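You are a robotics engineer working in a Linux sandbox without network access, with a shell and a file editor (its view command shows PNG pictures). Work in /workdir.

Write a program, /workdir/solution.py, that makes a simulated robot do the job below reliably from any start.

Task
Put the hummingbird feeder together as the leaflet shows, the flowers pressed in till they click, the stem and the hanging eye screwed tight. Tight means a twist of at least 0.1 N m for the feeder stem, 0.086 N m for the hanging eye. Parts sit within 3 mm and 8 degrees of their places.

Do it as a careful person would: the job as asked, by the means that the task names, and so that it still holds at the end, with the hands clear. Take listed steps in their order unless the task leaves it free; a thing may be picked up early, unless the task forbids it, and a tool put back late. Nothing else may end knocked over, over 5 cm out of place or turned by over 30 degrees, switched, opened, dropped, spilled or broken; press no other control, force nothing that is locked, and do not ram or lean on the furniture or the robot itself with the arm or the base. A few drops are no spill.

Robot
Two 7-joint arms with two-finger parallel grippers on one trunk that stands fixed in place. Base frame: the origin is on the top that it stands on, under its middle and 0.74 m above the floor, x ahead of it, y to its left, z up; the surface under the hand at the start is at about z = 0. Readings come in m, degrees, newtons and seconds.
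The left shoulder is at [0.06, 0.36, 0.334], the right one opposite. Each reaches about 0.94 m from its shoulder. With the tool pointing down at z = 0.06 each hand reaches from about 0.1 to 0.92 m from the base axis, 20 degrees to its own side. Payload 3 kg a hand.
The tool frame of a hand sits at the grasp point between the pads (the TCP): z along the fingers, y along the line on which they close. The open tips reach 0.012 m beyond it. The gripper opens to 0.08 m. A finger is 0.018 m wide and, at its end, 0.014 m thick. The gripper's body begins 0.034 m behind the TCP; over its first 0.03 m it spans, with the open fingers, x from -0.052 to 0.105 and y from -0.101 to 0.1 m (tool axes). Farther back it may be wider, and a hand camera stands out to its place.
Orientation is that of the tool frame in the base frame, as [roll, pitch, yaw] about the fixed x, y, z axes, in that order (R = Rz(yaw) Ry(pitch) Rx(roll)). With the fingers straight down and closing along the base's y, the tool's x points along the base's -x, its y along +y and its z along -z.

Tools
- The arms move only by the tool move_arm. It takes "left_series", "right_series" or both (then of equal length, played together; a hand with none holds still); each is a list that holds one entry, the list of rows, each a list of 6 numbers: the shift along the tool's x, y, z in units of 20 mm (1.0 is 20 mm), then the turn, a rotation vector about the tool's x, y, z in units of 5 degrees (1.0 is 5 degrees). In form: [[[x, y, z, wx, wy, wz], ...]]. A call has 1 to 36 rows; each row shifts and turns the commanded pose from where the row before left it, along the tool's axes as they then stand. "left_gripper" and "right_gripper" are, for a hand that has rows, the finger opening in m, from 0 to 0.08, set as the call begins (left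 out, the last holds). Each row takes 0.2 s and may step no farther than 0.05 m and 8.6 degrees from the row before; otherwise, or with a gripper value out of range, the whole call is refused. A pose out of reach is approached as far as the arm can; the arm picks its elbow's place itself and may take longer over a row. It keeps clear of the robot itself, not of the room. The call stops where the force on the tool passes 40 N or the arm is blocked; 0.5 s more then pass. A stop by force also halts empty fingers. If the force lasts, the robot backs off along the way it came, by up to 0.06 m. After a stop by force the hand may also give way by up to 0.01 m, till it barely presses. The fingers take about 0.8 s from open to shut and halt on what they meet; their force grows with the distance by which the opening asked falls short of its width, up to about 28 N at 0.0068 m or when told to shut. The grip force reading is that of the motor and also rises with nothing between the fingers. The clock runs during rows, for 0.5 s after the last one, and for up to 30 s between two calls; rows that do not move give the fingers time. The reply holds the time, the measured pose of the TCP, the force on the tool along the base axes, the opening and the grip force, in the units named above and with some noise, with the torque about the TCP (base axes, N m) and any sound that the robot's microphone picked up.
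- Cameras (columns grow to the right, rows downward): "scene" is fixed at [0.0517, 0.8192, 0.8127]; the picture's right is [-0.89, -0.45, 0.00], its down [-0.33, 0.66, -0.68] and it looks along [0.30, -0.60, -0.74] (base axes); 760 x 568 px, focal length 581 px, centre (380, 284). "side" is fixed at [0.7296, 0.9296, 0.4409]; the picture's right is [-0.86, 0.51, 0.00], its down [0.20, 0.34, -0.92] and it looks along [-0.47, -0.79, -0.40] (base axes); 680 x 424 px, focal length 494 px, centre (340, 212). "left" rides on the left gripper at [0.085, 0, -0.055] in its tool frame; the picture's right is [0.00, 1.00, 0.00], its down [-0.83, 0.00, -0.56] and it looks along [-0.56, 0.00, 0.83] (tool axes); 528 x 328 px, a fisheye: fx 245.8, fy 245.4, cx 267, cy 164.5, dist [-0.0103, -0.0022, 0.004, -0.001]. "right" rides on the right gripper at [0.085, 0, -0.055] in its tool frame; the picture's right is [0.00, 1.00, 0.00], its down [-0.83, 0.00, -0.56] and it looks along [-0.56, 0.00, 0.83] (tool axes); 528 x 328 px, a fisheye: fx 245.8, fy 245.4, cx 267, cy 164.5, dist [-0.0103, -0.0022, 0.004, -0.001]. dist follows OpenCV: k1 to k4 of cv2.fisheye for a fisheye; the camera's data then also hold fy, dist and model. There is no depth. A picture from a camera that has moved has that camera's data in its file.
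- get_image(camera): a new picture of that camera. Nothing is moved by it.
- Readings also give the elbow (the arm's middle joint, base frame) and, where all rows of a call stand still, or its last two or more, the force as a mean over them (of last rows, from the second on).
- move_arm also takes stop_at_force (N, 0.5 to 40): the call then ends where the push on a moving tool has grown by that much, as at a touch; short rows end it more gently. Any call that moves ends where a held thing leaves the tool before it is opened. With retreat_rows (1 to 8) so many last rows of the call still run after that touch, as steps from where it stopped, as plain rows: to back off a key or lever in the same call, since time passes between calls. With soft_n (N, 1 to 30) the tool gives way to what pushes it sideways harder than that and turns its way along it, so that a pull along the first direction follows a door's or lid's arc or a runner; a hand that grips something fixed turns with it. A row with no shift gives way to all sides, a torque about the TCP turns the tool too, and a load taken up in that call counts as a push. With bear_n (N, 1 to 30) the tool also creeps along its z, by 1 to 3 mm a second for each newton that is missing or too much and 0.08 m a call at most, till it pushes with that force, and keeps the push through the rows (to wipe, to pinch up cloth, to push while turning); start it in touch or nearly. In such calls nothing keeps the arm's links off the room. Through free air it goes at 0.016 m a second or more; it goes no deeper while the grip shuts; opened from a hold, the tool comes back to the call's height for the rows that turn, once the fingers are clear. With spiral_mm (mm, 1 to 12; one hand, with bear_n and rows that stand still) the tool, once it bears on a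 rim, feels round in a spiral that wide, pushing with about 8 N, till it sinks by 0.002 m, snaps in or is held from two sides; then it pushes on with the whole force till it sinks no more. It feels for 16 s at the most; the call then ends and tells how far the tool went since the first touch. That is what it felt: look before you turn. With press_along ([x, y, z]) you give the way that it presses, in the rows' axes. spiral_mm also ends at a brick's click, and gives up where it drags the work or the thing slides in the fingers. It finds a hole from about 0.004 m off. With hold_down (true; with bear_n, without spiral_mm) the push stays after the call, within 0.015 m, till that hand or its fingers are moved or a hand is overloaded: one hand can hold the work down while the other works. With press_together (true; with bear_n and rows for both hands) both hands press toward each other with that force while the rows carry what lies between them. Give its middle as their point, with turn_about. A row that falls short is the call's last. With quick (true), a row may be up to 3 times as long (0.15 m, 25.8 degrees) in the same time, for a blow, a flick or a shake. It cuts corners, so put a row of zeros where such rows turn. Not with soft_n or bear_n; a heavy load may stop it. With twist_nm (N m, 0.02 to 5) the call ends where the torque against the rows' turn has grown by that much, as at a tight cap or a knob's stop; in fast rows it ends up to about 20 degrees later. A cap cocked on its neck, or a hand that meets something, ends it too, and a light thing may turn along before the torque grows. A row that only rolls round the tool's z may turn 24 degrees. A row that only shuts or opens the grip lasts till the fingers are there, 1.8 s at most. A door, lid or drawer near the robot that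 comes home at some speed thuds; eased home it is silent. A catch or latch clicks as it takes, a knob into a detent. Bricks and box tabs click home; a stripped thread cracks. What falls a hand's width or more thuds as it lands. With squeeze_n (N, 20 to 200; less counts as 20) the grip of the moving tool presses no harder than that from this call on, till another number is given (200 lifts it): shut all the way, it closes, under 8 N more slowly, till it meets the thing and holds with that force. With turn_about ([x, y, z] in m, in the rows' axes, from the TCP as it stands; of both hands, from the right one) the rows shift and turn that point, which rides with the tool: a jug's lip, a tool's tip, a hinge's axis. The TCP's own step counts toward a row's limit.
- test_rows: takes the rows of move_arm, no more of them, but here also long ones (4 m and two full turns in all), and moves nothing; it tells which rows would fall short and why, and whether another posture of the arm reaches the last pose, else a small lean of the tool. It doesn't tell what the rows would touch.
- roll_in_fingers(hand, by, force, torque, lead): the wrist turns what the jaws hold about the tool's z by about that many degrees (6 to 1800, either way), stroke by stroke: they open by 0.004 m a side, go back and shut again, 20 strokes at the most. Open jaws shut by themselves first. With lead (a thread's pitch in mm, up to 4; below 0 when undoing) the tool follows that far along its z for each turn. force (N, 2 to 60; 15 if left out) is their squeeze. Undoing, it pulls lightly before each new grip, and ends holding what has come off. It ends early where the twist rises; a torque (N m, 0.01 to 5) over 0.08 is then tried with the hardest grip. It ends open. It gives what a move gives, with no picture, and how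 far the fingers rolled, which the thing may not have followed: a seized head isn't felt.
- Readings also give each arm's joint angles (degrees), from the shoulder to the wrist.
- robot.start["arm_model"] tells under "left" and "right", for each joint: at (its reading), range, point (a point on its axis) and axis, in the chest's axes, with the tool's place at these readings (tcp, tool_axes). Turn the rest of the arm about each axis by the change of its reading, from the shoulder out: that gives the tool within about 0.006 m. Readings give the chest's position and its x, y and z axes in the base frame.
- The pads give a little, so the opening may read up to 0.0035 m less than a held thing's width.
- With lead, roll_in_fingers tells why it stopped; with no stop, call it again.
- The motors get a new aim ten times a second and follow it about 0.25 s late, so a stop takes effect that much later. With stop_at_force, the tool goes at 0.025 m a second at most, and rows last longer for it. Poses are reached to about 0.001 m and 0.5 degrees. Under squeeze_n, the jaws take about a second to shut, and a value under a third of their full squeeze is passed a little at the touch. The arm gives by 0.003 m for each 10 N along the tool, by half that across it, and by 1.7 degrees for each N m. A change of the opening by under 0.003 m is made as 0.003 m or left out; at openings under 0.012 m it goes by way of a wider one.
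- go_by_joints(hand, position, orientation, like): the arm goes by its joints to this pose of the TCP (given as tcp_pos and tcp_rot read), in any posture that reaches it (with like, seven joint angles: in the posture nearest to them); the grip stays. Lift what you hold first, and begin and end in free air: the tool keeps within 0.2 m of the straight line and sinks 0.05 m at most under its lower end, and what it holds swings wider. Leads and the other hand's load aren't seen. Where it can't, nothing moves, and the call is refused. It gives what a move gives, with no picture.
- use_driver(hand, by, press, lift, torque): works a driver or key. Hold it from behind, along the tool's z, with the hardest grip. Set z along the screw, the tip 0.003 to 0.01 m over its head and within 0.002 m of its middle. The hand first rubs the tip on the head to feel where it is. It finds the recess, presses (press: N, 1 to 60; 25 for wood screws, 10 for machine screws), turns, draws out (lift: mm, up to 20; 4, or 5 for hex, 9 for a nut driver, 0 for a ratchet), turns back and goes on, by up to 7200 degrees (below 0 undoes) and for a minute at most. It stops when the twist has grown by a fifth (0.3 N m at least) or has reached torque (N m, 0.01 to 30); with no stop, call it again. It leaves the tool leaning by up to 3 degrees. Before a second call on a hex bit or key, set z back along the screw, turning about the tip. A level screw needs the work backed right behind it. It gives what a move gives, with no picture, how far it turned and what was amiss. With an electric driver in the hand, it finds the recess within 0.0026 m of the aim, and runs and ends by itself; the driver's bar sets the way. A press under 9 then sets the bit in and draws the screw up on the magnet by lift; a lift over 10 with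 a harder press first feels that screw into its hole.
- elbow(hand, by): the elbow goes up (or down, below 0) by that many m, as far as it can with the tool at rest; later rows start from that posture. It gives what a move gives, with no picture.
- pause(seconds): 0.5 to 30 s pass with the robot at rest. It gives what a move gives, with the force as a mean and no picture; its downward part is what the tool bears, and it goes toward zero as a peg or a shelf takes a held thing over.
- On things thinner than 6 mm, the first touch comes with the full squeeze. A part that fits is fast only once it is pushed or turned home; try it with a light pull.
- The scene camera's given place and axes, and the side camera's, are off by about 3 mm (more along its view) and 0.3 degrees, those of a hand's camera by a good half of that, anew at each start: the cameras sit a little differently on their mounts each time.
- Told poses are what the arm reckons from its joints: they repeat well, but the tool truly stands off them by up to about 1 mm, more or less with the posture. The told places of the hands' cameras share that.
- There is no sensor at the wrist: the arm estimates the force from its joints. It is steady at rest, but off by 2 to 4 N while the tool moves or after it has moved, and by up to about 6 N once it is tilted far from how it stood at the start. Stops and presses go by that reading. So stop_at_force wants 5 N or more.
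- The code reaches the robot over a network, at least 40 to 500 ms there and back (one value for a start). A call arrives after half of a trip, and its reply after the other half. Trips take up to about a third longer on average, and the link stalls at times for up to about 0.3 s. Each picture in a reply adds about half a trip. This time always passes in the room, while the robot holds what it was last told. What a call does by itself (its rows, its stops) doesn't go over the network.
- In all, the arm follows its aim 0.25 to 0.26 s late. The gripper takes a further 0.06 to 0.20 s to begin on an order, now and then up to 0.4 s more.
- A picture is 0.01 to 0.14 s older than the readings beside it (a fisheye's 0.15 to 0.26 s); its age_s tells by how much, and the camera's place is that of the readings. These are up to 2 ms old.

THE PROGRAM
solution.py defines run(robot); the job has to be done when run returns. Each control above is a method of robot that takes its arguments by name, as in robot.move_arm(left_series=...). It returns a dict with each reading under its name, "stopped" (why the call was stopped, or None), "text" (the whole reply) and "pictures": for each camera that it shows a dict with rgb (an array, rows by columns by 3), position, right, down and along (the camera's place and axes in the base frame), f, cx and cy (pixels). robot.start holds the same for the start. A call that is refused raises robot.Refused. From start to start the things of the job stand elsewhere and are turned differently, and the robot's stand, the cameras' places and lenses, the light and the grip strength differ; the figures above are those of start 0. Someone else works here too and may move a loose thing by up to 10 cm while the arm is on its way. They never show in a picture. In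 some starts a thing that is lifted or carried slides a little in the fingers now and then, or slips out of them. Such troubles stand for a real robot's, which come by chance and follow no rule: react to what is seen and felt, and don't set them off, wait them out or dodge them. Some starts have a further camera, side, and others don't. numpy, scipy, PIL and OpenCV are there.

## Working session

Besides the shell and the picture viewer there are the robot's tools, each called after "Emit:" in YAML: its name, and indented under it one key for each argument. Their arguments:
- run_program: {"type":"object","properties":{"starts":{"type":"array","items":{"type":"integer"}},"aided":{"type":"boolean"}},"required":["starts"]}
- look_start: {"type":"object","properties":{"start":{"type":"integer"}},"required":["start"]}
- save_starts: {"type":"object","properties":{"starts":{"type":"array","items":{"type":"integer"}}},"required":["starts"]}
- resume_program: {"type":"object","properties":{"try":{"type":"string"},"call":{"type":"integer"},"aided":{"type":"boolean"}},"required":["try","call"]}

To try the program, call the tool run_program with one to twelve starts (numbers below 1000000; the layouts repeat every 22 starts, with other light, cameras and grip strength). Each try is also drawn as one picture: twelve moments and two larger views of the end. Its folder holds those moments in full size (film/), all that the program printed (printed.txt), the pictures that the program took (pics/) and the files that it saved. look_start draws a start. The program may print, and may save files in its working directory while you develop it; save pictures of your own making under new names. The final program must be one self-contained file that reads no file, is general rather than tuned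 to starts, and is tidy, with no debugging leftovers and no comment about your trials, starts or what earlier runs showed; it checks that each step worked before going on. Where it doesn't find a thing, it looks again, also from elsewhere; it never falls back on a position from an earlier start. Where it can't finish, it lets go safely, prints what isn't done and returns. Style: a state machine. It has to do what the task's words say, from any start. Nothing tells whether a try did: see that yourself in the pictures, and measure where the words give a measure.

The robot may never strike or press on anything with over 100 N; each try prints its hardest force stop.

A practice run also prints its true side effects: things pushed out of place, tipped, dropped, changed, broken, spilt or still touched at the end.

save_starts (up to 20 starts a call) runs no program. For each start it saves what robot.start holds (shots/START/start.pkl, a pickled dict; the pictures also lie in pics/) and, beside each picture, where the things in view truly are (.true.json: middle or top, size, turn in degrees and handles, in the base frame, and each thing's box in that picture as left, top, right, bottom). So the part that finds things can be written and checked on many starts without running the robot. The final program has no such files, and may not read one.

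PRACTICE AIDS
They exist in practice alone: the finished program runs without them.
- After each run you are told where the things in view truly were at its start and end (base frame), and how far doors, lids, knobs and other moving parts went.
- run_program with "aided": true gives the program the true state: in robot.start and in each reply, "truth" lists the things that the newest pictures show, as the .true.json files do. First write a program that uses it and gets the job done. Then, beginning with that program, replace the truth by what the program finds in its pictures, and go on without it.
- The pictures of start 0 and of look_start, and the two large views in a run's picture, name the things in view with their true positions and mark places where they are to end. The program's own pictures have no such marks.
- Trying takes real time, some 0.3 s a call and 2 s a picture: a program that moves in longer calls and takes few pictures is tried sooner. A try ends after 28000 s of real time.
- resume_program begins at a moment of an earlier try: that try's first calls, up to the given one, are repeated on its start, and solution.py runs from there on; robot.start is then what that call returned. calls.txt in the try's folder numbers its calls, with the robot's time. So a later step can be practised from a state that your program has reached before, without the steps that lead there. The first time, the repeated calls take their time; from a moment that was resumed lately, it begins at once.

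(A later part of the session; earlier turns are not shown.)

Emit:
run_program:
  starts: [25,23]
  aided: true

```text
start 25: the program ran to its end; ended at 1701 s after 1265 calls; force stops 0; side effects: none; picture: runs/025_start25/film.png
truly, at the start (base frame, m): feeder basin middle [0.329, 0.118, 0.032], turned 5.0 degrees; feeder cover middle [0.311, 0.381, 0.011], turned -158.0 degrees; perch middle [0.498, 0.114, 0.009], turned 7.0 degrees; perch middle [0.316, -0.401, 0.009], turned -80.0 degrees; perch middle [0.402, -0.345, 0.014], turned 152.0 degrees; rain guard middle [0.557, 0.44, 0.024], turned -86.0 degrees; bead middle [0.303, 0.633, 0.009], turned -153.0 degrees; ant moat middle [0.409, 0.634, 0.015], turned 91.0 degrees; feeding flower middle [0.466, -0.039, 0.014], turned 21.0 degrees; feeding flower middle [0.342, -0.325, 0.012], turned -81.0 degrees; feeding flower middle [0.472, -0.109, 0.012], turned 159.0 degrees; feeding flower middle [0.232, -0.255, 0.012], turned -46.0 degrees; feeder stem middle [0.425, -0.114, 0.081], turned -91.0 degrees; hanging eye middle [0.505, 0.563, 0.012], turned -30.0 degrees; drying block middle [0.352, -0.15, 0.013], turned -91.0 degrees; leaflet middle [0.674, 0.11, 0.133], turned -90.0 degrees
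truly, at the end (base frame, m): feeder basin middle [0.327, 0.121, 0.032], turned -129.0 degrees; feeder cover middle [0.327, 0.121, 0.045], turned 55.0 degrees; perch middle [0.498, 0.114, 0.009], turned 7.0 degrees; perch middle [0.316, -0.401, 0.009], turned -80.0 degrees; perch middle [0.118, -0.16, 0.009], turned -86.0 degrees; perch middle [0.402, -0.345, 0.014], turned 152.0 degrees; rain guard middle [0.327, 0.121, 0.126], turned -38.0 degrees; ant moat middle [0.328, 0.121, 0.183], turned -178.0 degrees; feeding flower middle [0.466, -0.039, 0.014], turned 21.0 degrees; feeding flower middle [0.342, -0.325, 0.012], turned -81.0 degrees; feeding flower middle [0.472, -0.109, 0.012], turned 159.0 degrees; feeding flower middle [0.232, -0.255, 0.012], turned -46.0 degrees; feeder stem middle [0.327, 0.121, 0.132], turned -40.0 degrees; hanging eye middle [0.327, 0.121, 0.219], turned 27.0 degrees
Not done: 1 x hanging eye
The last setback: the basin is not to be seen
seated 5 t 1701 cpu 102 ['480 choose: no hanging eye is to be seen', '506 survey: the basin is not to be seen', '532 survey: the basin is not to be seen', '559 survey: the basin is not to be seen', '585 survey: the basin is not to be seen', '611 survey: the basin is not to be seen', '637 survey: the basin is not to be seen', '664 survey: the basin is not to be seen', '689 survey: the basin is not to be seen', '715 survey: the basin is not to be seen', '741 survey: the basin is not to be seen', '768 survey: the basin is not to be seen', '793 survey: the basin is not to be seen', '819 survey: the basin is not to be seen', '845 survey: the basin is not to be seen', '872 survey: the basin is not to be seen', '896 survey: the basin is not to be seen', '922 survey: the basin is not to be seen', '948 survey: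 the basin is not to be seen', '975 survey: the basin is not to be seen', '1000 survey: the basin is not to be seen', '1026 survey: the basin is not to be seen', '1052 survey: the basin is not to be seen', '1079 survey: the basin is not to be seen', '1104 survey: the basin is not to be seen', '1130 survey: the basin is not to be seen', '1156 survey: the basin is not to be seen', '1183 survey: the basin is not to be seen', '1209 survey: the basin is not to be seen', '1235 survey: the basin is not to be seen', '1261 survey: the basin is not to be seen']

start 23: the program ran to its end; ended at 2401 s after 1297 calls; force stops 0; side effects: none; picture: runs/025_start23/film.png
truly, at the start (base frame, m): feeder basin middle [0.219, 0.169, 0.032], turned 160.0 degrees; feeder cover middle [0.262, 0.422, 0.011], turned -103.0 degrees; perch middle [0.136, -0.143, 0.009], turned 68.0 degrees; perch middle [0.415, 0.073, 0.009], turned -25.0 degrees; perch middle [0.529, -0.064, 0.009], turned -34.0 degrees; perch middle [0.474, -0.225, 0.009], turned -43.0 degrees; rain guard middle [0.46, 0.408, 0.024], turned -94.0 degrees; bead middle [0.63, 0.6, 0.009], turned -91.0 degrees; ant moat middle [0.261, 0.612, 0.015], turned 23.0 degrees; feeding flower middle [0.477, 0.18, 0.012], turned 70.0 degrees; feeding flower middle [0.332, 0.002, 0.012], turned 172.0 degrees; feeding flower middle [0.167, -0.036, 0.012], turned -15.0 degrees; feeding flower middle [0.188, -0.291, 0.012], turned -136.0 degrees; feeder stem middle [0.408, -0.118, 0.081], turned -90.0 degrees; hanging eye middle [0.452, 0.529, 0.012], turned -127.0 degrees; leaflet middle [0.667, 0.103, 0.133], turned -93.0 degrees
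truly, at the end (base frame, m): feeder basin middle [0.213, 0.17, 0.032], turned 107.0 degrees; feeder cover middle [0.213, 0.17, 0.045], turned -74.0 degrees; perch middle [0.136, -0.143, 0.009], turned 68.0 degrees; perch middle [0.415, 0.073, 0.009], turned -25.0 degrees; perch middle [0.529, -0.064, 0.009], turned -34.0 degrees; perch middle [0.474, -0.225, 0.009], turned -43.0 degrees; rain guard middle [0.214, 0.17, 0.126], turned 12.0 degrees; bead middle [0.213, 0.17, 0.159], turned -126.0 degrees; ant moat middle [0.213, 0.17, 0.183], turned 83.0 degrees; feeding flower middle [0.477, 0.18, 0.012], turned 70.0 degrees; feeding flower middle [0.332, 0.002, 0.012], turned 172.0 degrees; feeding flower middle [0.167, -0.036, 0.012], turned -15.0 degrees; feeding flower middle [0.188, -0.291, 0.012], turned -136.0 degrees; feeder stem middle [0.213, 0.17, 0.131], turned 101.0 degrees; hanging eye middle [0.213, 0.17, 0.218], turned 36.0 degrees
Not done: 1 x hanging eye
The last setback: the basin is not to be seen
seated 5 t 2401 cpu 121 ['203 inspect: the rain guard cannot be made out', '534 choose: no hanging eye is to be seen', '560 survey: the basin is not to be seen', '587 survey: the basin is not to be seen', '613 survey: the basin is not to be seen', '639 survey: the basin is not to be seen', '665 survey: the basin is not to be seen', '692 survey: the basin is not to be seen', '718 survey: the basin is not to be seen', '744 survey: the basin is not to be seen', '770 survey: the basin is not to be seen', '797 survey: the basin is not to be seen', '822 survey: the basin is not to be seen', '848 survey: the basin is not to be seen', '874 survey: the basin is not to be seen', '901 survey: the basin is not to be seen', '927 survey: the basin is not to be seen',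 '953 survey: the basin is not to be seen', '979 survey: the basin is not to be seen', '1006 survey: the basin is not to be seen', '1031 survey: the basin is not to be seen', '1057 survey: the basin is not to be seen', '1083 survey: the basin is not to be seen', '1110 survey: the basin is not to be seen', '1136 survey: the basin is not to be seen', '1162 survey: the basin is not to be seen', '1188 survey: the basin is not to be seen', '1215 survey: the basin is not to be seen', '1240 survey: the basin is not to be seen', '1266 survey: the basin is not to be seen', '1292 survey: the basin is not to be seen']
```

```bash
cd /workdir; ls; ls src tmp | head -120; wc -l src/*
```

```text
__pycache__
pics
runs
shots
solution.py
src
start0
tmp
src:
a_head.py
b_kin.py
c_shapes.py
d_vision.py
e_room.py
f_plan.py
g_parts.py
h_find.py
i_world.py
k_arms.py
m_rig.py
n_choose.py
p_job.py

tmp:
build.sh
dev1.py
explore1.py
fake.py
lay.py
leaf.png
leaf.py
lib.py
m0.png
m1.png
m1.py
m2.png
m2.py
m3.png
m3.py
meas.py
mont.py
o1
o2
ortho.py
s1.py
shapefit.py
t1.py
t10.py
t11.py
t12.py
t13.py
t14.py
t15.py
t16.py
t17.py
t18.py
t19.py
t2.py
t20.py
t21.py
t22.py
t23.py
t24.py
t25.py
t26.py
t27.py
t28.py
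t3.py
t30.py
t31.py
t32.py
t33.py
t4.py
t5.py
t6.py
t7.py
t8.py
t9.py
tk.py
tr.py
v.png
v1.png
view.py
worlds.py
x1.py
x2.py
x3.py
x4.py
x5.py
x_collect.py
x_survey.py
z_dev.py
   119 src/a_head.py
   105 src/b_kin.py
   205 src/c_shapes.py
   265 src/d_vision.py
   142 src/e_room.py
   152 src/f_plan.py
   134 src/g_parts.py
   264 src/h_find.py
   207 src/i_world.py
    92 src/k_arms.py
   125 src/m_rig.py
   244 src/n_choose.py
   425 src/p_job.py
  2479 total
```

```bash
cd /workdir; grep " X" runs/025_start*/log.txt | cut -c1-260; cat tmp/x5.py
```

```text
runs/025_start23/log.txt:[101 192s] X started h 2.5 Fz -3.2 Mz 0.19 j7 96 gap 6.1  ('sin', -68, 0, 0.032) ('tem', -121, 0, 0.134)
runs/025_start23/log.txt:[103 194s] X pulled h 7.8 Fz -4.1 Mz 0.03 j7 96 gap 6.1  ('sin', -68, 0, 0.037) ('tem', -121, 0, 0.139)
runs/025_start23/log.txt:[105 196s] X back h 2.6 Fz -3.3 Mz 0.2 j7 96 gap 6.1  ('sin', -68, 0, 0.032) ('tem', -121, 0, 0.134)
runs/025_start23/log.txt:[112 210s] X turn 531 h 1.5 Fz 7.5 Mz -0.07 j7 53 gap 6.1  ('sin', -69, 0, 0.032) ('tem', 2, 0, 0.134)
runs/025_start23/log.txt:[120 227s] X turn 769 h 1.5 Fz 6.8 Mz 0.15 j7 53 gap 6.1  ('sin', -69, 0, 0.032) ('tem', 123, 0, 0.133)
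runs/025_start23/log.txt:[128 243s] X turn 1007 h 1.9 Fz 6.3 Mz 0.03 j7 53 gap 6.1  ('sin', -69, 0, 0.032) ('tem', -115, 0, 0.132)
runs/025_start23/log.txt:[129 249s] X  roll 0.12 6s ['fingers rolled: 30.0', 'strokes: 1']
runs/025_start23/log.txt:[130 249s] X  rolled h 1.7 Fz -0.3 Mz -0.08 j7 83 gap 12.9  ('sin', -69, 0, 0.032) ('tem', -145, 0, 0.132)
runs/025_start23/log.txt:[136 262s] X turn 1273 h -0.4 Fz 7.3 Mz -0.01 j7 52 gap 6.1  ('sin', -70, 0, 0.032) ('tem', -21, 0, 0.131)
runs/025_start23/log.txt:[137 268s] X  roll 0.12 6s ['fingers rolled: 30.0', 'strokes: 1']
runs/025_start23/log.txt:[138 268s] X  rolled h -0.7 Fz -0.9 Mz 0.08 j7 81 gap 12.9  ('sin', -70, 0, 0.032) ('tem', -52, 0, 0.131)
runs/025_start23/log.txt:[144 281s] X turn 1538 h -1.2 Fz 7.5 Mz 0.17 j7 51 gap 6.1  ('sin', -74, 0, 0.032) ('tem', 159, 0, 0.131)
runs/025_start23/log.txt:[145 288s] X  roll 0.12 7s ['fingers rolled: 30.0', 'strokes: 1']
runs/025_start23/log.txt:[146 288s] X  rolled h -1.0 Fz -1.2 Mz 0.1 j7 82 gap 12.9  ('sin', -101, 0, 0.032) ('tem', 132, 0, 0.131)
runs/025_start23/log.txt:[152 300s] X turn 1800 h -1.8 Fz 5.6 Mz 0.13 j7 48 gap 6.1  ('sin', -104, 0, 0.032) ('tem', 128, 0, 0.131)
runs/025_start23/log.txt:[153 307s] X  roll 0.12 7s ['fingers rolled: 30.0', 'strokes: 1']
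runs/025_start23/log.txt:[154 307s] X  rolled h -1.9 Fz -1.1 Mz -0.09 j7 77 gap 12.9  ('sin', -132, 0, 0.032) ('tem', 100, 0, 0.131)
runs/025_start23/log.txt:[159 328s] X  roll 0.10 12s ['fingers rolled: 2.0', 'strokes: 2', 'stopped: the twist at the wrist rose to the torque asked for']
runs/025_start23/log.txt:[160 328s] X  rolled h -0.8 Fz -0.1 Mz -0.06 j7 -164 gap 12.9 t at the wrist rose to the torque asked for ('sin', -139, 0, 0.032) ('tem', 93, 0, 0.131)
runs/025_start23/log.txt:[165 340s] X  roll 0.12 6s ['fingers rolled: 30.0', 'strokes: 1']
runs/025_start23/log.txt:[166 340s] X  rolled h -0.5 Fz -0.5 Mz -0.22 j7 -140 gap 12.9  ('sin', -167, 0, 0.032) ('tem', 66, 0, 0.131)
runs/025_start23/log.txt:[171 351s] X  roll 0.15 6s ['fingers rolled: 30.0', 'strokes: 1']
runs/025_start23/log.txt:[172 351s] X  rolled h -0.5 Fz -0.9 Mz -0.16 j7 -117 gap 12.9  ('sin', 164, 0, 0.032) ('tem', 36, 0, 0.131)
runs/025_start23/log.txt:[177 363s] X  roll 0.20 6s ['fingers rolled: 30.0', 'strokes: 1']
runs/025_start23/log.txt:[178 363s] X  rolled h -0.5 Fz -0.4 Mz -0.07 j7 -94 gap 12.9  ('sin', 138, 0, 0.032) ('tem', 10, 0, 0.131)
runs/025_start23/log.txt:[183 374s] X  roll 0.30 6s ['fingers rolled: 30.0', 'strokes: 1']
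runs/025_start23/log.txt:[184 374s] X  rolled h -1.2 Fz -0.7 Mz -0.16 j7 -70 gap 12.9  ('sin', 109, 0, 0.032) ('tem', -19, 0, 0.131)
runs/025_start23/log.txt:[418 815s] X started h 3.3 Fz -2.0 Mz 0.12 j7 102 gap 4.9  ('sin', 110, 0, 0.032) ('tem', 136, 0, 0.131) ('eye', -26, 0, 0.223)
runs/025_start23/log.txt:[420 818s] X pulled h 8.2 Fz -2.6 Mz -0.03 j7 102 gap 4.9  ('sin', 110, 0, 0.037) ('tem', 136, 0, 0.136) ('eye', -26, 0, 0.228)
runs/025_start23/log.txt:[422 820s] X back h 3.4 Fz -0.8 Mz 0.04 j7 102 gap 4.9  ('sin', 110, 0, 0.033) ('tem', 136, 0, 0.132) ('eye', -26, 0, 0.224)
runs/025_start23/log.txt:[429 835s] X turn 536 h -13.9 Fz 6.2 Mz 0.04 j7 57 gap 22.8  ('sin', 111, 0, 0.032) ('tem', 131, 0, 0.131) ('eye', 94, 0, 0.223)
runs/025_start23/log.txt:[437 851s] X turn 776 h -14.5 Fz 6.2 Mz -0.15 j7 55 gap 22.8  ('sin', 110, 0, 0.032) ('tem', 126, 0, 0.131) ('eye', -147, 0, 0.222)
runs/025_start23/log.txt:[445 868s] X turn 1016 h -14.0 Fz 7.6 Mz -0.06 j7 54 gap 23.2  ('sin', 110, 0, 0.032) ('tem', 121, 0, 0.131) ('eye', -27, 0, 0.221)
runs/025_start23/log.txt:[446 874s] X  roll 0.12 6s ['fingers rolled: 30.0', 'strokes: 1']
runs/025_start23/log.txt:[447 874s] X  rolled h -14.1 Fz -1.6 Mz -0.06 j7 84 gap 36.1  ('sin', 110, 0, 0.032) ('tem', 121, 0, 0.131) ('eye', -57, 0, 0.221)
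runs/025_start23/log.txt:[453 887s] X turn 1286 h -15.9 Fz 8.0 Mz 0.0 j7 56 gap 23.2  ('sin', 110, 0, 0.032) ('tem', 116, 0, 0.131) ('eye', 63, 0, 0.221)
runs/025_start23/log.txt:[454 893s] X  roll 0.12 6s ['fingers rolled: 30.0', 'strokes: 1']
runs/025_start23/log.txt:[455 893s] X  rolled h -16.2 Fz -0.1 Mz -0.11 j7 86 gap 36.1  ('sin', 110, 0, 0.032) ('tem', 116, 0, 0.131) ('eye', 33, 0, 0.22)
runs/025_start23/log.txt:[461 905s] X turn 1555 h -17.0 Fz 8.0 Mz 0.14 j7 55 gap 23.2  ('sin', 110, 0, 0.032) ('tem', 111, 0, 0.131) ('eye', 154, 0, 0.22)
runs/025_start23/log.txt:[462 911s] X  roll 0.12 6s ['fingers rolled: 30.0', 'strokes: 1']
runs/025_start23/log.txt:[463 911s] X  rolled h -17.1 Fz -0.5 Mz -0.01 j7 84 gap 36.1  ('sin', 110, 0, 0.032) ('tem', 110, 0, 0.131) ('eye', 124, 0, 0.22)
runs/025_start23/log.txt:[469 924s] X turn 1823 h -17.3 Fz 7.1 Mz -0.07 j7 54 gap 23.2  ('sin', 110, 0, 0.032) ('tem', 105, 0, 0.131) ('eye', -114, 0, 0.219)
runs/025_start23/log.txt:[470 930s] X  roll 0.12 6s ['fingers rolled: 30.0', 'strokes: 1']
runs/025_start23/log.txt:[471 930s] X  rolled h -17.4 Fz -0.7 Mz -0.03 j7 84 gap 36.1  ('sin', 110, 0, 0.032) ('tem', 105, 0, 0.131) ('eye', -144, 0, 0.219)
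runs/025_start23/log.txt:[476 943s] X  roll 0.10 6s ['fingers rolled: 30.0', 'strokes: 1']
runs/025_start23/log.txt:[477 943s] X  rolled h -16.3 Fz -1.0 Mz -0.06 j7 -149 gap 36.1  ('sin', 110, 0, 0.032) ('tem', 105, 0, 0.131) ('eye', -174, 0, 0.219)
runs/025_start23/log.txt:[482 954s] X  roll 0.12 6s ['fingers rolled: 30.0', 'strokes: 1']
runs/025_start23/log.txt:[483 954s] X  rolled h -16.5 Fz -0.8 Mz 0.09 j7 -125 gap 36.1  ('sin', 109, 0, 0.032) ('tem', 104, 0, 0.131) ('eye', 156, 0, 0.219)
runs/025_start23/log.txt:[488 966s] X  roll 0.15 6s ['fingers rolled: 30.0', 'strokes: 1']
runs/025_start23/log.txt:[489 966s] X  rolled h -16.1 Fz -1.1 Mz -0.04 j7 -101 gap 35.7  ('sin', 109, 0, 0.032) ('tem', 103, 0, 0.131) ('eye', 125, 0, 0.219)
runs/025_start23/log.txt:[494 976s] X  roll 0.20 5s ['fingers rolled: 30.0', 'strokes: 1']
runs/025_start23/log.txt:[495 976s] X  rolled h -15.1 Fz -0.4 Mz 0.06 j7 -77 gap 35.3  ('sin', 108, 0, 0.032) ('tem', 102, 0, 0.131) ('eye', 95, 0, 0.219)
runs/025_start23/log.txt:[500 988s] X  roll 0.30 6s ['fingers rolled: 30.0', 'strokes: 1']
runs/025_start23/log.txt:[501 988s] X  rolled h -15.5 Fz -1.1 Mz -0.09 j7 -52 gap 35.3  ('sin', 107, 0, 0.032) ('tem', 102, 0, 0.131) ('eye', 65, 0, 0.219)
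runs/025_start23/log.txt:[506 999s] X  roll 0.45 5s ['fingers rolled: 30.0', 'strokes: 1']
runs/025_start23/log.txt:[507 999s] X  rolled h -16.7 Fz -0.9 Mz -0.03 j7 -28 gap 35.3  ('sin', 107, 0, 0.032) ('tem', 101, 0, 0.131) ('eye', 36, 0, 0.218)
runs/025_start25/log.txt:[97 132s] X started h 2.4 Fz -0.2 Mz -0.19 j7 -176 gap 5.9  ('sin', 19, 0, 0.032) ('tem', 13, 0, 0.135)
runs/025_start25/log.txt:[99 133s] X pulled h 6.9 Fz -3.6 Mz -0.22 j7 -176 gap 5.9  ('sin', 19, 0, 0.037) ('tem', 14, 0, 0.139)
runs/025_start25/log.txt:[101 134s] X back h 2.8 Fz -1.2 Mz -0.07 j7 -176 gap 5.9  ('sin', 19, 0, 0.033) ('tem', 14, 0, 0.135)
runs/025_start25/log.txt:[108 144s] X turn 520 h 1.5 Fz 11.7 Mz -0.19 j7 -137 gap 5.9  ('sin', 20, 0, 0.032) ('tem', 147, 0, 0.134)
runs/025_start25/log.txt:[116 157s] X turn 751 h 1.3 Fz 7.7 Mz -0.06 j7 -137 gap 5.9  ('sin', 20, 0, 0.032) ('tem', -86, 0, 0.133)
runs/025_start25/log.txt:[124 170s] X turn 982 h 1.5 Fz 9.5 Mz -0.02 j7 -137 gap 5.9  ('sin', 20, 0, 0.032) ('tem', 43, 0, 0.132)
runs/025_start25/log.txt:[125 175s] X  roll 0.12 5s ['fingers rolled: 30.0', 'strokes: 1']
runs/025_start25/log.txt:[126 175s] X  rolled h 1.3 Fz -0.2 Mz -0.03 j7 -165 gap 13.0  ('sin', 20, 0, 0.032) ('tem', 12, 0, 0.132)
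runs/025_start25/log.txt:[132 184s] X turn 1241 h -0.9 Fz 11.7 Mz -0.07 j7 -137 gap 5.9  ('sin', 19, 0, 0.032) ('tem', 145, 0, 0.132)
runs/025_start25/log.txt:[133 190s] X  roll 0.12 5s ['fingers rolled: 30.0', 'strokes: 1']
runs/025_start25/log.txt:[134 190s] X  rolled h -1.1 Fz 2.2 Mz -0.07 j7 -166 gap 13.0  ('sin', 19, 0, 0.032) ('tem', 115, 0, 0.132)
runs/025_start25/log.txt:[140 199s] X turn 1499 h -1.5 Fz 8.6 Mz -0.1 j7 -136 gap 5.9  ('sin', 18, 0, 0.032) ('tem', -65, 0, 0.131)
runs/025_start25/log.txt:[141 205s] X  roll 0.12 6s ['fingers rolled: 30.0', 'strokes: 1']
runs/025_start25/log.txt:[142 205s] X  rolled h -1.5 Fz -2.3 Mz -0.1 j7 -165 gap 13.0  ('sin', -9, 0, 0.032) ('tem', -93, 0, 0.131)
runs/025_start25/log.txt:[148 215s] X turn 1758 h -2.7 Fz 7.5 Mz -0.1 j7 -137 gap 5.9  ('sin', -18, 0, 0.032) ('tem', -101, 0, 0.131)
runs/025_start25/log.txt:[149 229s] X  roll 0.12 14s ['fingers rolled: 30.0', 'strokes: 2']
runs/025_start25/log.txt:[150 229s] X  rolled h -2.9 Fz -0.4 Mz -0.13 j7 -164 gap 13.0  ('sin', -39, 0, 0.032) ('tem', -122, 0, 0.131)
runs/025_start25/log.txt:[155 241s] X  roll 0.10 6s ['fingers rolled: 30.0', 'strokes: 1']
runs/025_start25/log.txt:[156 241s] X  rolled h -1.4 Fz 1.1 Mz -0.09 j7 51 gap 13.0  ('sin', -62, 0, 0.032) ('tem', -145, 0, 0.131)
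runs/025_start25/log.txt:[161 250s] X  roll 0.12 6s ['fingers rolled: 30.0', 'strokes: 1']
runs/025_start25/log.txt:[162 250s] X  rolled h -0.9 Fz 0.1 Mz -0.08 j7 28 gap 13.0  ('sin', -83, 0, 0.032) ('tem', -166, 0, 0.131)
runs/025_start25/log.txt:[167 259s] X  roll 0.15 6s ['fingers rolled: 30.0', 'strokes: 1']
runs/025_start25/log.txt:[168 259s] X  rolled h -0.9 Fz -0.3 Mz -0.21 j7 5 gap 13.0  ('sin', -102, 0, 0.032) ('tem', 175, 0, 0.131)
runs/025_start25/log.txt:[173 268s] X  roll 0.20 5s ['fingers rolled: 30.0', 'strokes: 1']
runs/025_start25/log.txt:[174 268s] X  rolled h -1.2 Fz -0.3 Mz -0.12 j7 -18 gap 12.7  ('sin', -118, 0, 0.032) ('tem', 159, 0, 0.131)
runs/025_start25/log.txt:[179 276s] X  roll 0.30 5s ['fingers rolled: 30.0', 'strokes: 1']
runs/025_start25/log.txt:[180 276s] X  rolled h -0.5 Fz -0.4 Mz -0.17 j7 -43 gap 12.7  ('sin', -126, 0, 0.032) ('tem', 150, 0, 0.131)
runs/025_start25/log.txt:[372 524s] X started h 4.3 Fz 0.7 Mz -0.05 j7 102 gap 5.0  ('sin', -126, 0, 0.032) ('tem', -8, 0, 0.132) ('eye', -39, 0, 0.223)
runs/025_start25/log.txt:[374 526s] X pulled h 9.4 Fz -0.3 Mz 0.02 j7 101 gap 5.0  ('sin', -126, 0, 0.037) ('tem', -8, 0, 0.137) ('eye', -39, 0, 0.229)
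runs/025_start25/log.txt:[376 527s] X back h 5.2 Fz 0.0 Mz 0.14 j7 101 gap 5.0  ('sin', -126, 0, 0.033) ('tem', -8, 0, 0.132) ('eye', -39, 0, 0.224)
runs/025_start25/log.txt:[383 539s] X turn 535 h -10.2 Fz 8.6 Mz -0.03 j7 56 gap 22.9  ('sin', -126, 0, 0.032) ('tem', -12, 0, 0.132) ('eye', 83, 0, 0.223)
runs/025_start25/log.txt:[391 552s] X turn 775 h -10.5 Fz 9.6 Mz 0.08 j7 55 gap 22.6  ('sin', -127, 0, 0.032) ('tem', -17, 0, 0.132) ('eye', -156, 0, 0.222)
runs/025_start25/log.txt:[399 565s] X turn 1015 h -10.3 Fz 9.0 Mz -0.08 j7 55 gap 23.2  ('sin', -126, 0, 0.032) ('tem', -21, 0, 0.132) ('eye', -35, 0, 0.221)
runs/025_start25/log.txt:[400 570s] X  roll 0.12 5s ['fingers rolled: 30.0', 'strokes: 1']
runs/025_start25/log.txt:[401 570s] X  rolled h -10.4 Fz 1.0 Mz 0.12 j7 85 gap 36.3  ('sin', -126, 0, 0.032) ('tem', -21, 0, 0.132) ('eye', -65, 0, 0.221)
runs/025_start25/log.txt:[407 580s] X turn 1285 h -12.5 Fz 10.8 Mz -0.04 j7 56 gap 23.2  ('sin', -126, 0, 0.032) ('tem', -25, 0, 0.132) ('eye', 55, 0, 0.221)
runs/025_start25/log.txt:[408 585s] X  roll 0.12 5s ['fingers rolled: 30.0', 'strokes: 1']
runs/025_start25/log.txt:[409 585s] X  rolled h -12.6 Fz 0.4 Mz -0.01 j7 85 gap 36.3  ('sin', -126, 0, 0.032) ('tem', -25, 0, 0.132) ('eye', 25, 0, 0.221)
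runs/025_start25/log.txt:[415 595s] X turn 1555 h -13.4 Fz 9.4 Mz -0.12 j7 55 gap 23.2  ('sin', -126, 0, 0.032) ('tem', -30, 0, 0.132) ('eye', 145, 0, 0.22)
runs/025_start25/log.txt:[416 600s] X  roll 0.12 5s ['fingers rolled: 30.0', 'strokes: 1']
runs/025_start25/log.txt:[417 600s] X  rolled h -13.5 Fz 1.2 Mz 0.06 j7 85 gap 36.3  ('sin', -126, 0, 0.032) ('tem', -31, 0, 0.132) ('eye', 116, 0, 0.22)
runs/025_start25/log.txt:[423 610s] X turn 1824 h -13.6 Fz 9.7 Mz -0.03 j7 55 gap 23.2  ('sin', -126, 0, 0.032) ('tem', -36, 0, 0.132) ('eye', -123, 0, 0.219)
runs/025_start25/log.txt:[424 615s] X  roll 0.12 5s ['fingers rolled: 30.0', 'strokes: 1']
runs/025_start25/log.txt:[425 615s] X  rolled h -13.6 Fz 0.6 Mz -0.03 j7 85 gap 36.3  ('sin', -126, 0, 0.032) ('tem', -36, 0, 0.132) ('eye', -154, 0, 0.219)
runs/025_start25/log.txt:[430 626s] X  roll 0.10 5s ['fingers rolled: 30.0', 'strokes: 1']
runs/025_start25/log.txt:[431 626s] X  rolled h -13.1 Fz -0.5 Mz 0.12 j7 -150 gap 36.3  ('sin', -126, 0, 0.032) ('tem', -36, 0, 0.132) ('eye', 176, 0, 0.219)
runs/025_start25/log.txt:[436 635s] X  roll 0.12 5s ['fingers rolled: 30.0', 'strokes: 1']
runs/025_start25/log.txt:[437 635s] X  rolled h -12.6 Fz 0.6 Mz 0.05 j7 -126 gap 36.3  ('sin', -126, 0, 0.032) ('tem', -36, 0, 0.132) ('eye', 146, 0, 0.219)
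runs/025_start25/log.txt:[442 643s] X  roll 0.15 5s ['fingers rolled: 30.0', 'strokes: 1']
runs/025_start25/log.txt:[443 643s] X  rolled h -12.9 Fz 0.0 Mz 0.02 j7 -101 gap 36.0  ('sin', -127, 0, 0.032) ('tem', -37, 0, 0.132) ('eye', 116, 0, 0.219)
runs/025_start25/log.txt:[448 652s] X  roll 0.20 5s ['fingers rolled: 30.0', 'strokes: 1']
runs/025_start25/log.txt:[449 652s] X  rolled h -12.0 Fz 0.6 Mz -0.25 j7 -78 gap 35.7  ('sin', -129, 0, 0.032) ('tem', -39, 0, 0.132) ('eye', 86, 0, 0.219)
runs/025_start25/log.txt:[454 660s] X  roll 0.30 5s ['fingers rolled: 30.0', 'strokes: 1']
runs/025_start25/log.txt:[455 660s] X  rolled h -12.5 Fz 1.4 Mz -0.09 j7 -52 gap 35.7  ('sin', -129, 0, 0.032) ('tem', -39, 0, 0.132) ('eye', 56, 0, 0.219)
runs/025_start25/log.txt:[460 669s] X  roll 0.45 5s ['fingers rolled: 30.0', 'strokes: 1']
runs/025_start25/log.txt:[461 669s] X  rolled h -12.9 Fz 0.1 Mz -0.08 j7 -28 gap 35.7  ('sin', -129, 0, 0.032) ('tem', -40, 0, 0.132) ('eye', 26, 0, 0.219)
def rel(self,tag,pic=False):
    a,h=self.arms,self.hand
    s=(tag,'h %.1f'%(self.height()*1000),'Fz',a.force(h)[2],'Mz',a.readings[h+'_wrist_torque'][2],'j7 %.0f'%a.joints(h)[6],'gap %.1f'%(a.opening(h)*1000),(a.reply.get('stopped') or '')[8:60],*[l for l in a.reply['text'].split('\n') if l.startswith('heard')])
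    if pic:
        a.call('get_image',camera='scene')
        s+=tuple((t['name'][-3:],int(t['yaw']),t['tilt'],t['centre'][2]) for t in DEV['truth'] if t['name'] in (self.step.part.name,'feeder basin','feeder stem'))
    log(*s)
def screw(self):
    a,h,st=self.arms,self.hand,self.step
    rel(self,'X started',True)
    a.line(h,moved(a.aim[h],UP*0.005)); rel(self,'X pulled',True)
    a.line(h,moved(a.aim[h],-UP*0.005)); rel(self,'X back',True)
    w=self.load.width; stem=st.part is STEMS; P=0.005; axis=self.axis
    room=lambda: a.wrist_room(h,1)
    def regrip(z,back):
        T=a.tool(h); a.line(h,frame([*axis[:2],z],-UP,a.aim[h][:3,1]))
        a.wind(h,axis,-back); a.grip(h,0); a.line(h,moved(a.aim[h],-UP*P))
    def roll(tq,by=30):
        t=DEV['t']; r=a.call('roll_in_fingers',hand=h,by=by,force=60,torque=tq); log('X  roll %.2f'%tq,'%.0fs'%(DEV['t']-t),[l for l in r['text'].split('\n') if not l.startswith(('left_','right_','t:','chest','left joints','right joints'))]); rel(self,'X  rolled',True); a.aim[h]=a.tool(h)
    z0=a.aim[h][2,3] if stem else (a.aim[h]@self.load.T)[2,3]+0.0145
    total=self.turned; a.grip(h,w+0.009 if stem else 0.038)
    while True:
        regrip(z0-min(total,1450)/360*0.0009,max(min(285,290-room()),5))
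        if total>1700: break
        amount=min(room()-45,240)
        a.wind(h,axis,amount,PITCH); total+=amount; rel(self,'X turn %d'%total,True)
        if total>900: roll(0.12); total+=30
        else: a.line(h,moved(a.aim[h],UP*P)); a.grip(h,w+0.009 if stem else 0.038)
    for tq in (0.1,0.12,0.15,0.2,0.3,0.45)[:5 if stem else 6]:
        roll(tq); regrip(z0-0.0033,5)
    a.line(h,moved(a.aim[h],UP*P))
    if not stem: self.seating.opening=0.038
    return State.RELEASE
Job.screw=screw
_init=Job.__init__
def _i(self,robot):
    _init(self,robot)
    STEPS[:]=[STEPS[i] for i in (1,3,4,5,6,7)]
Job.__init__=_i
```

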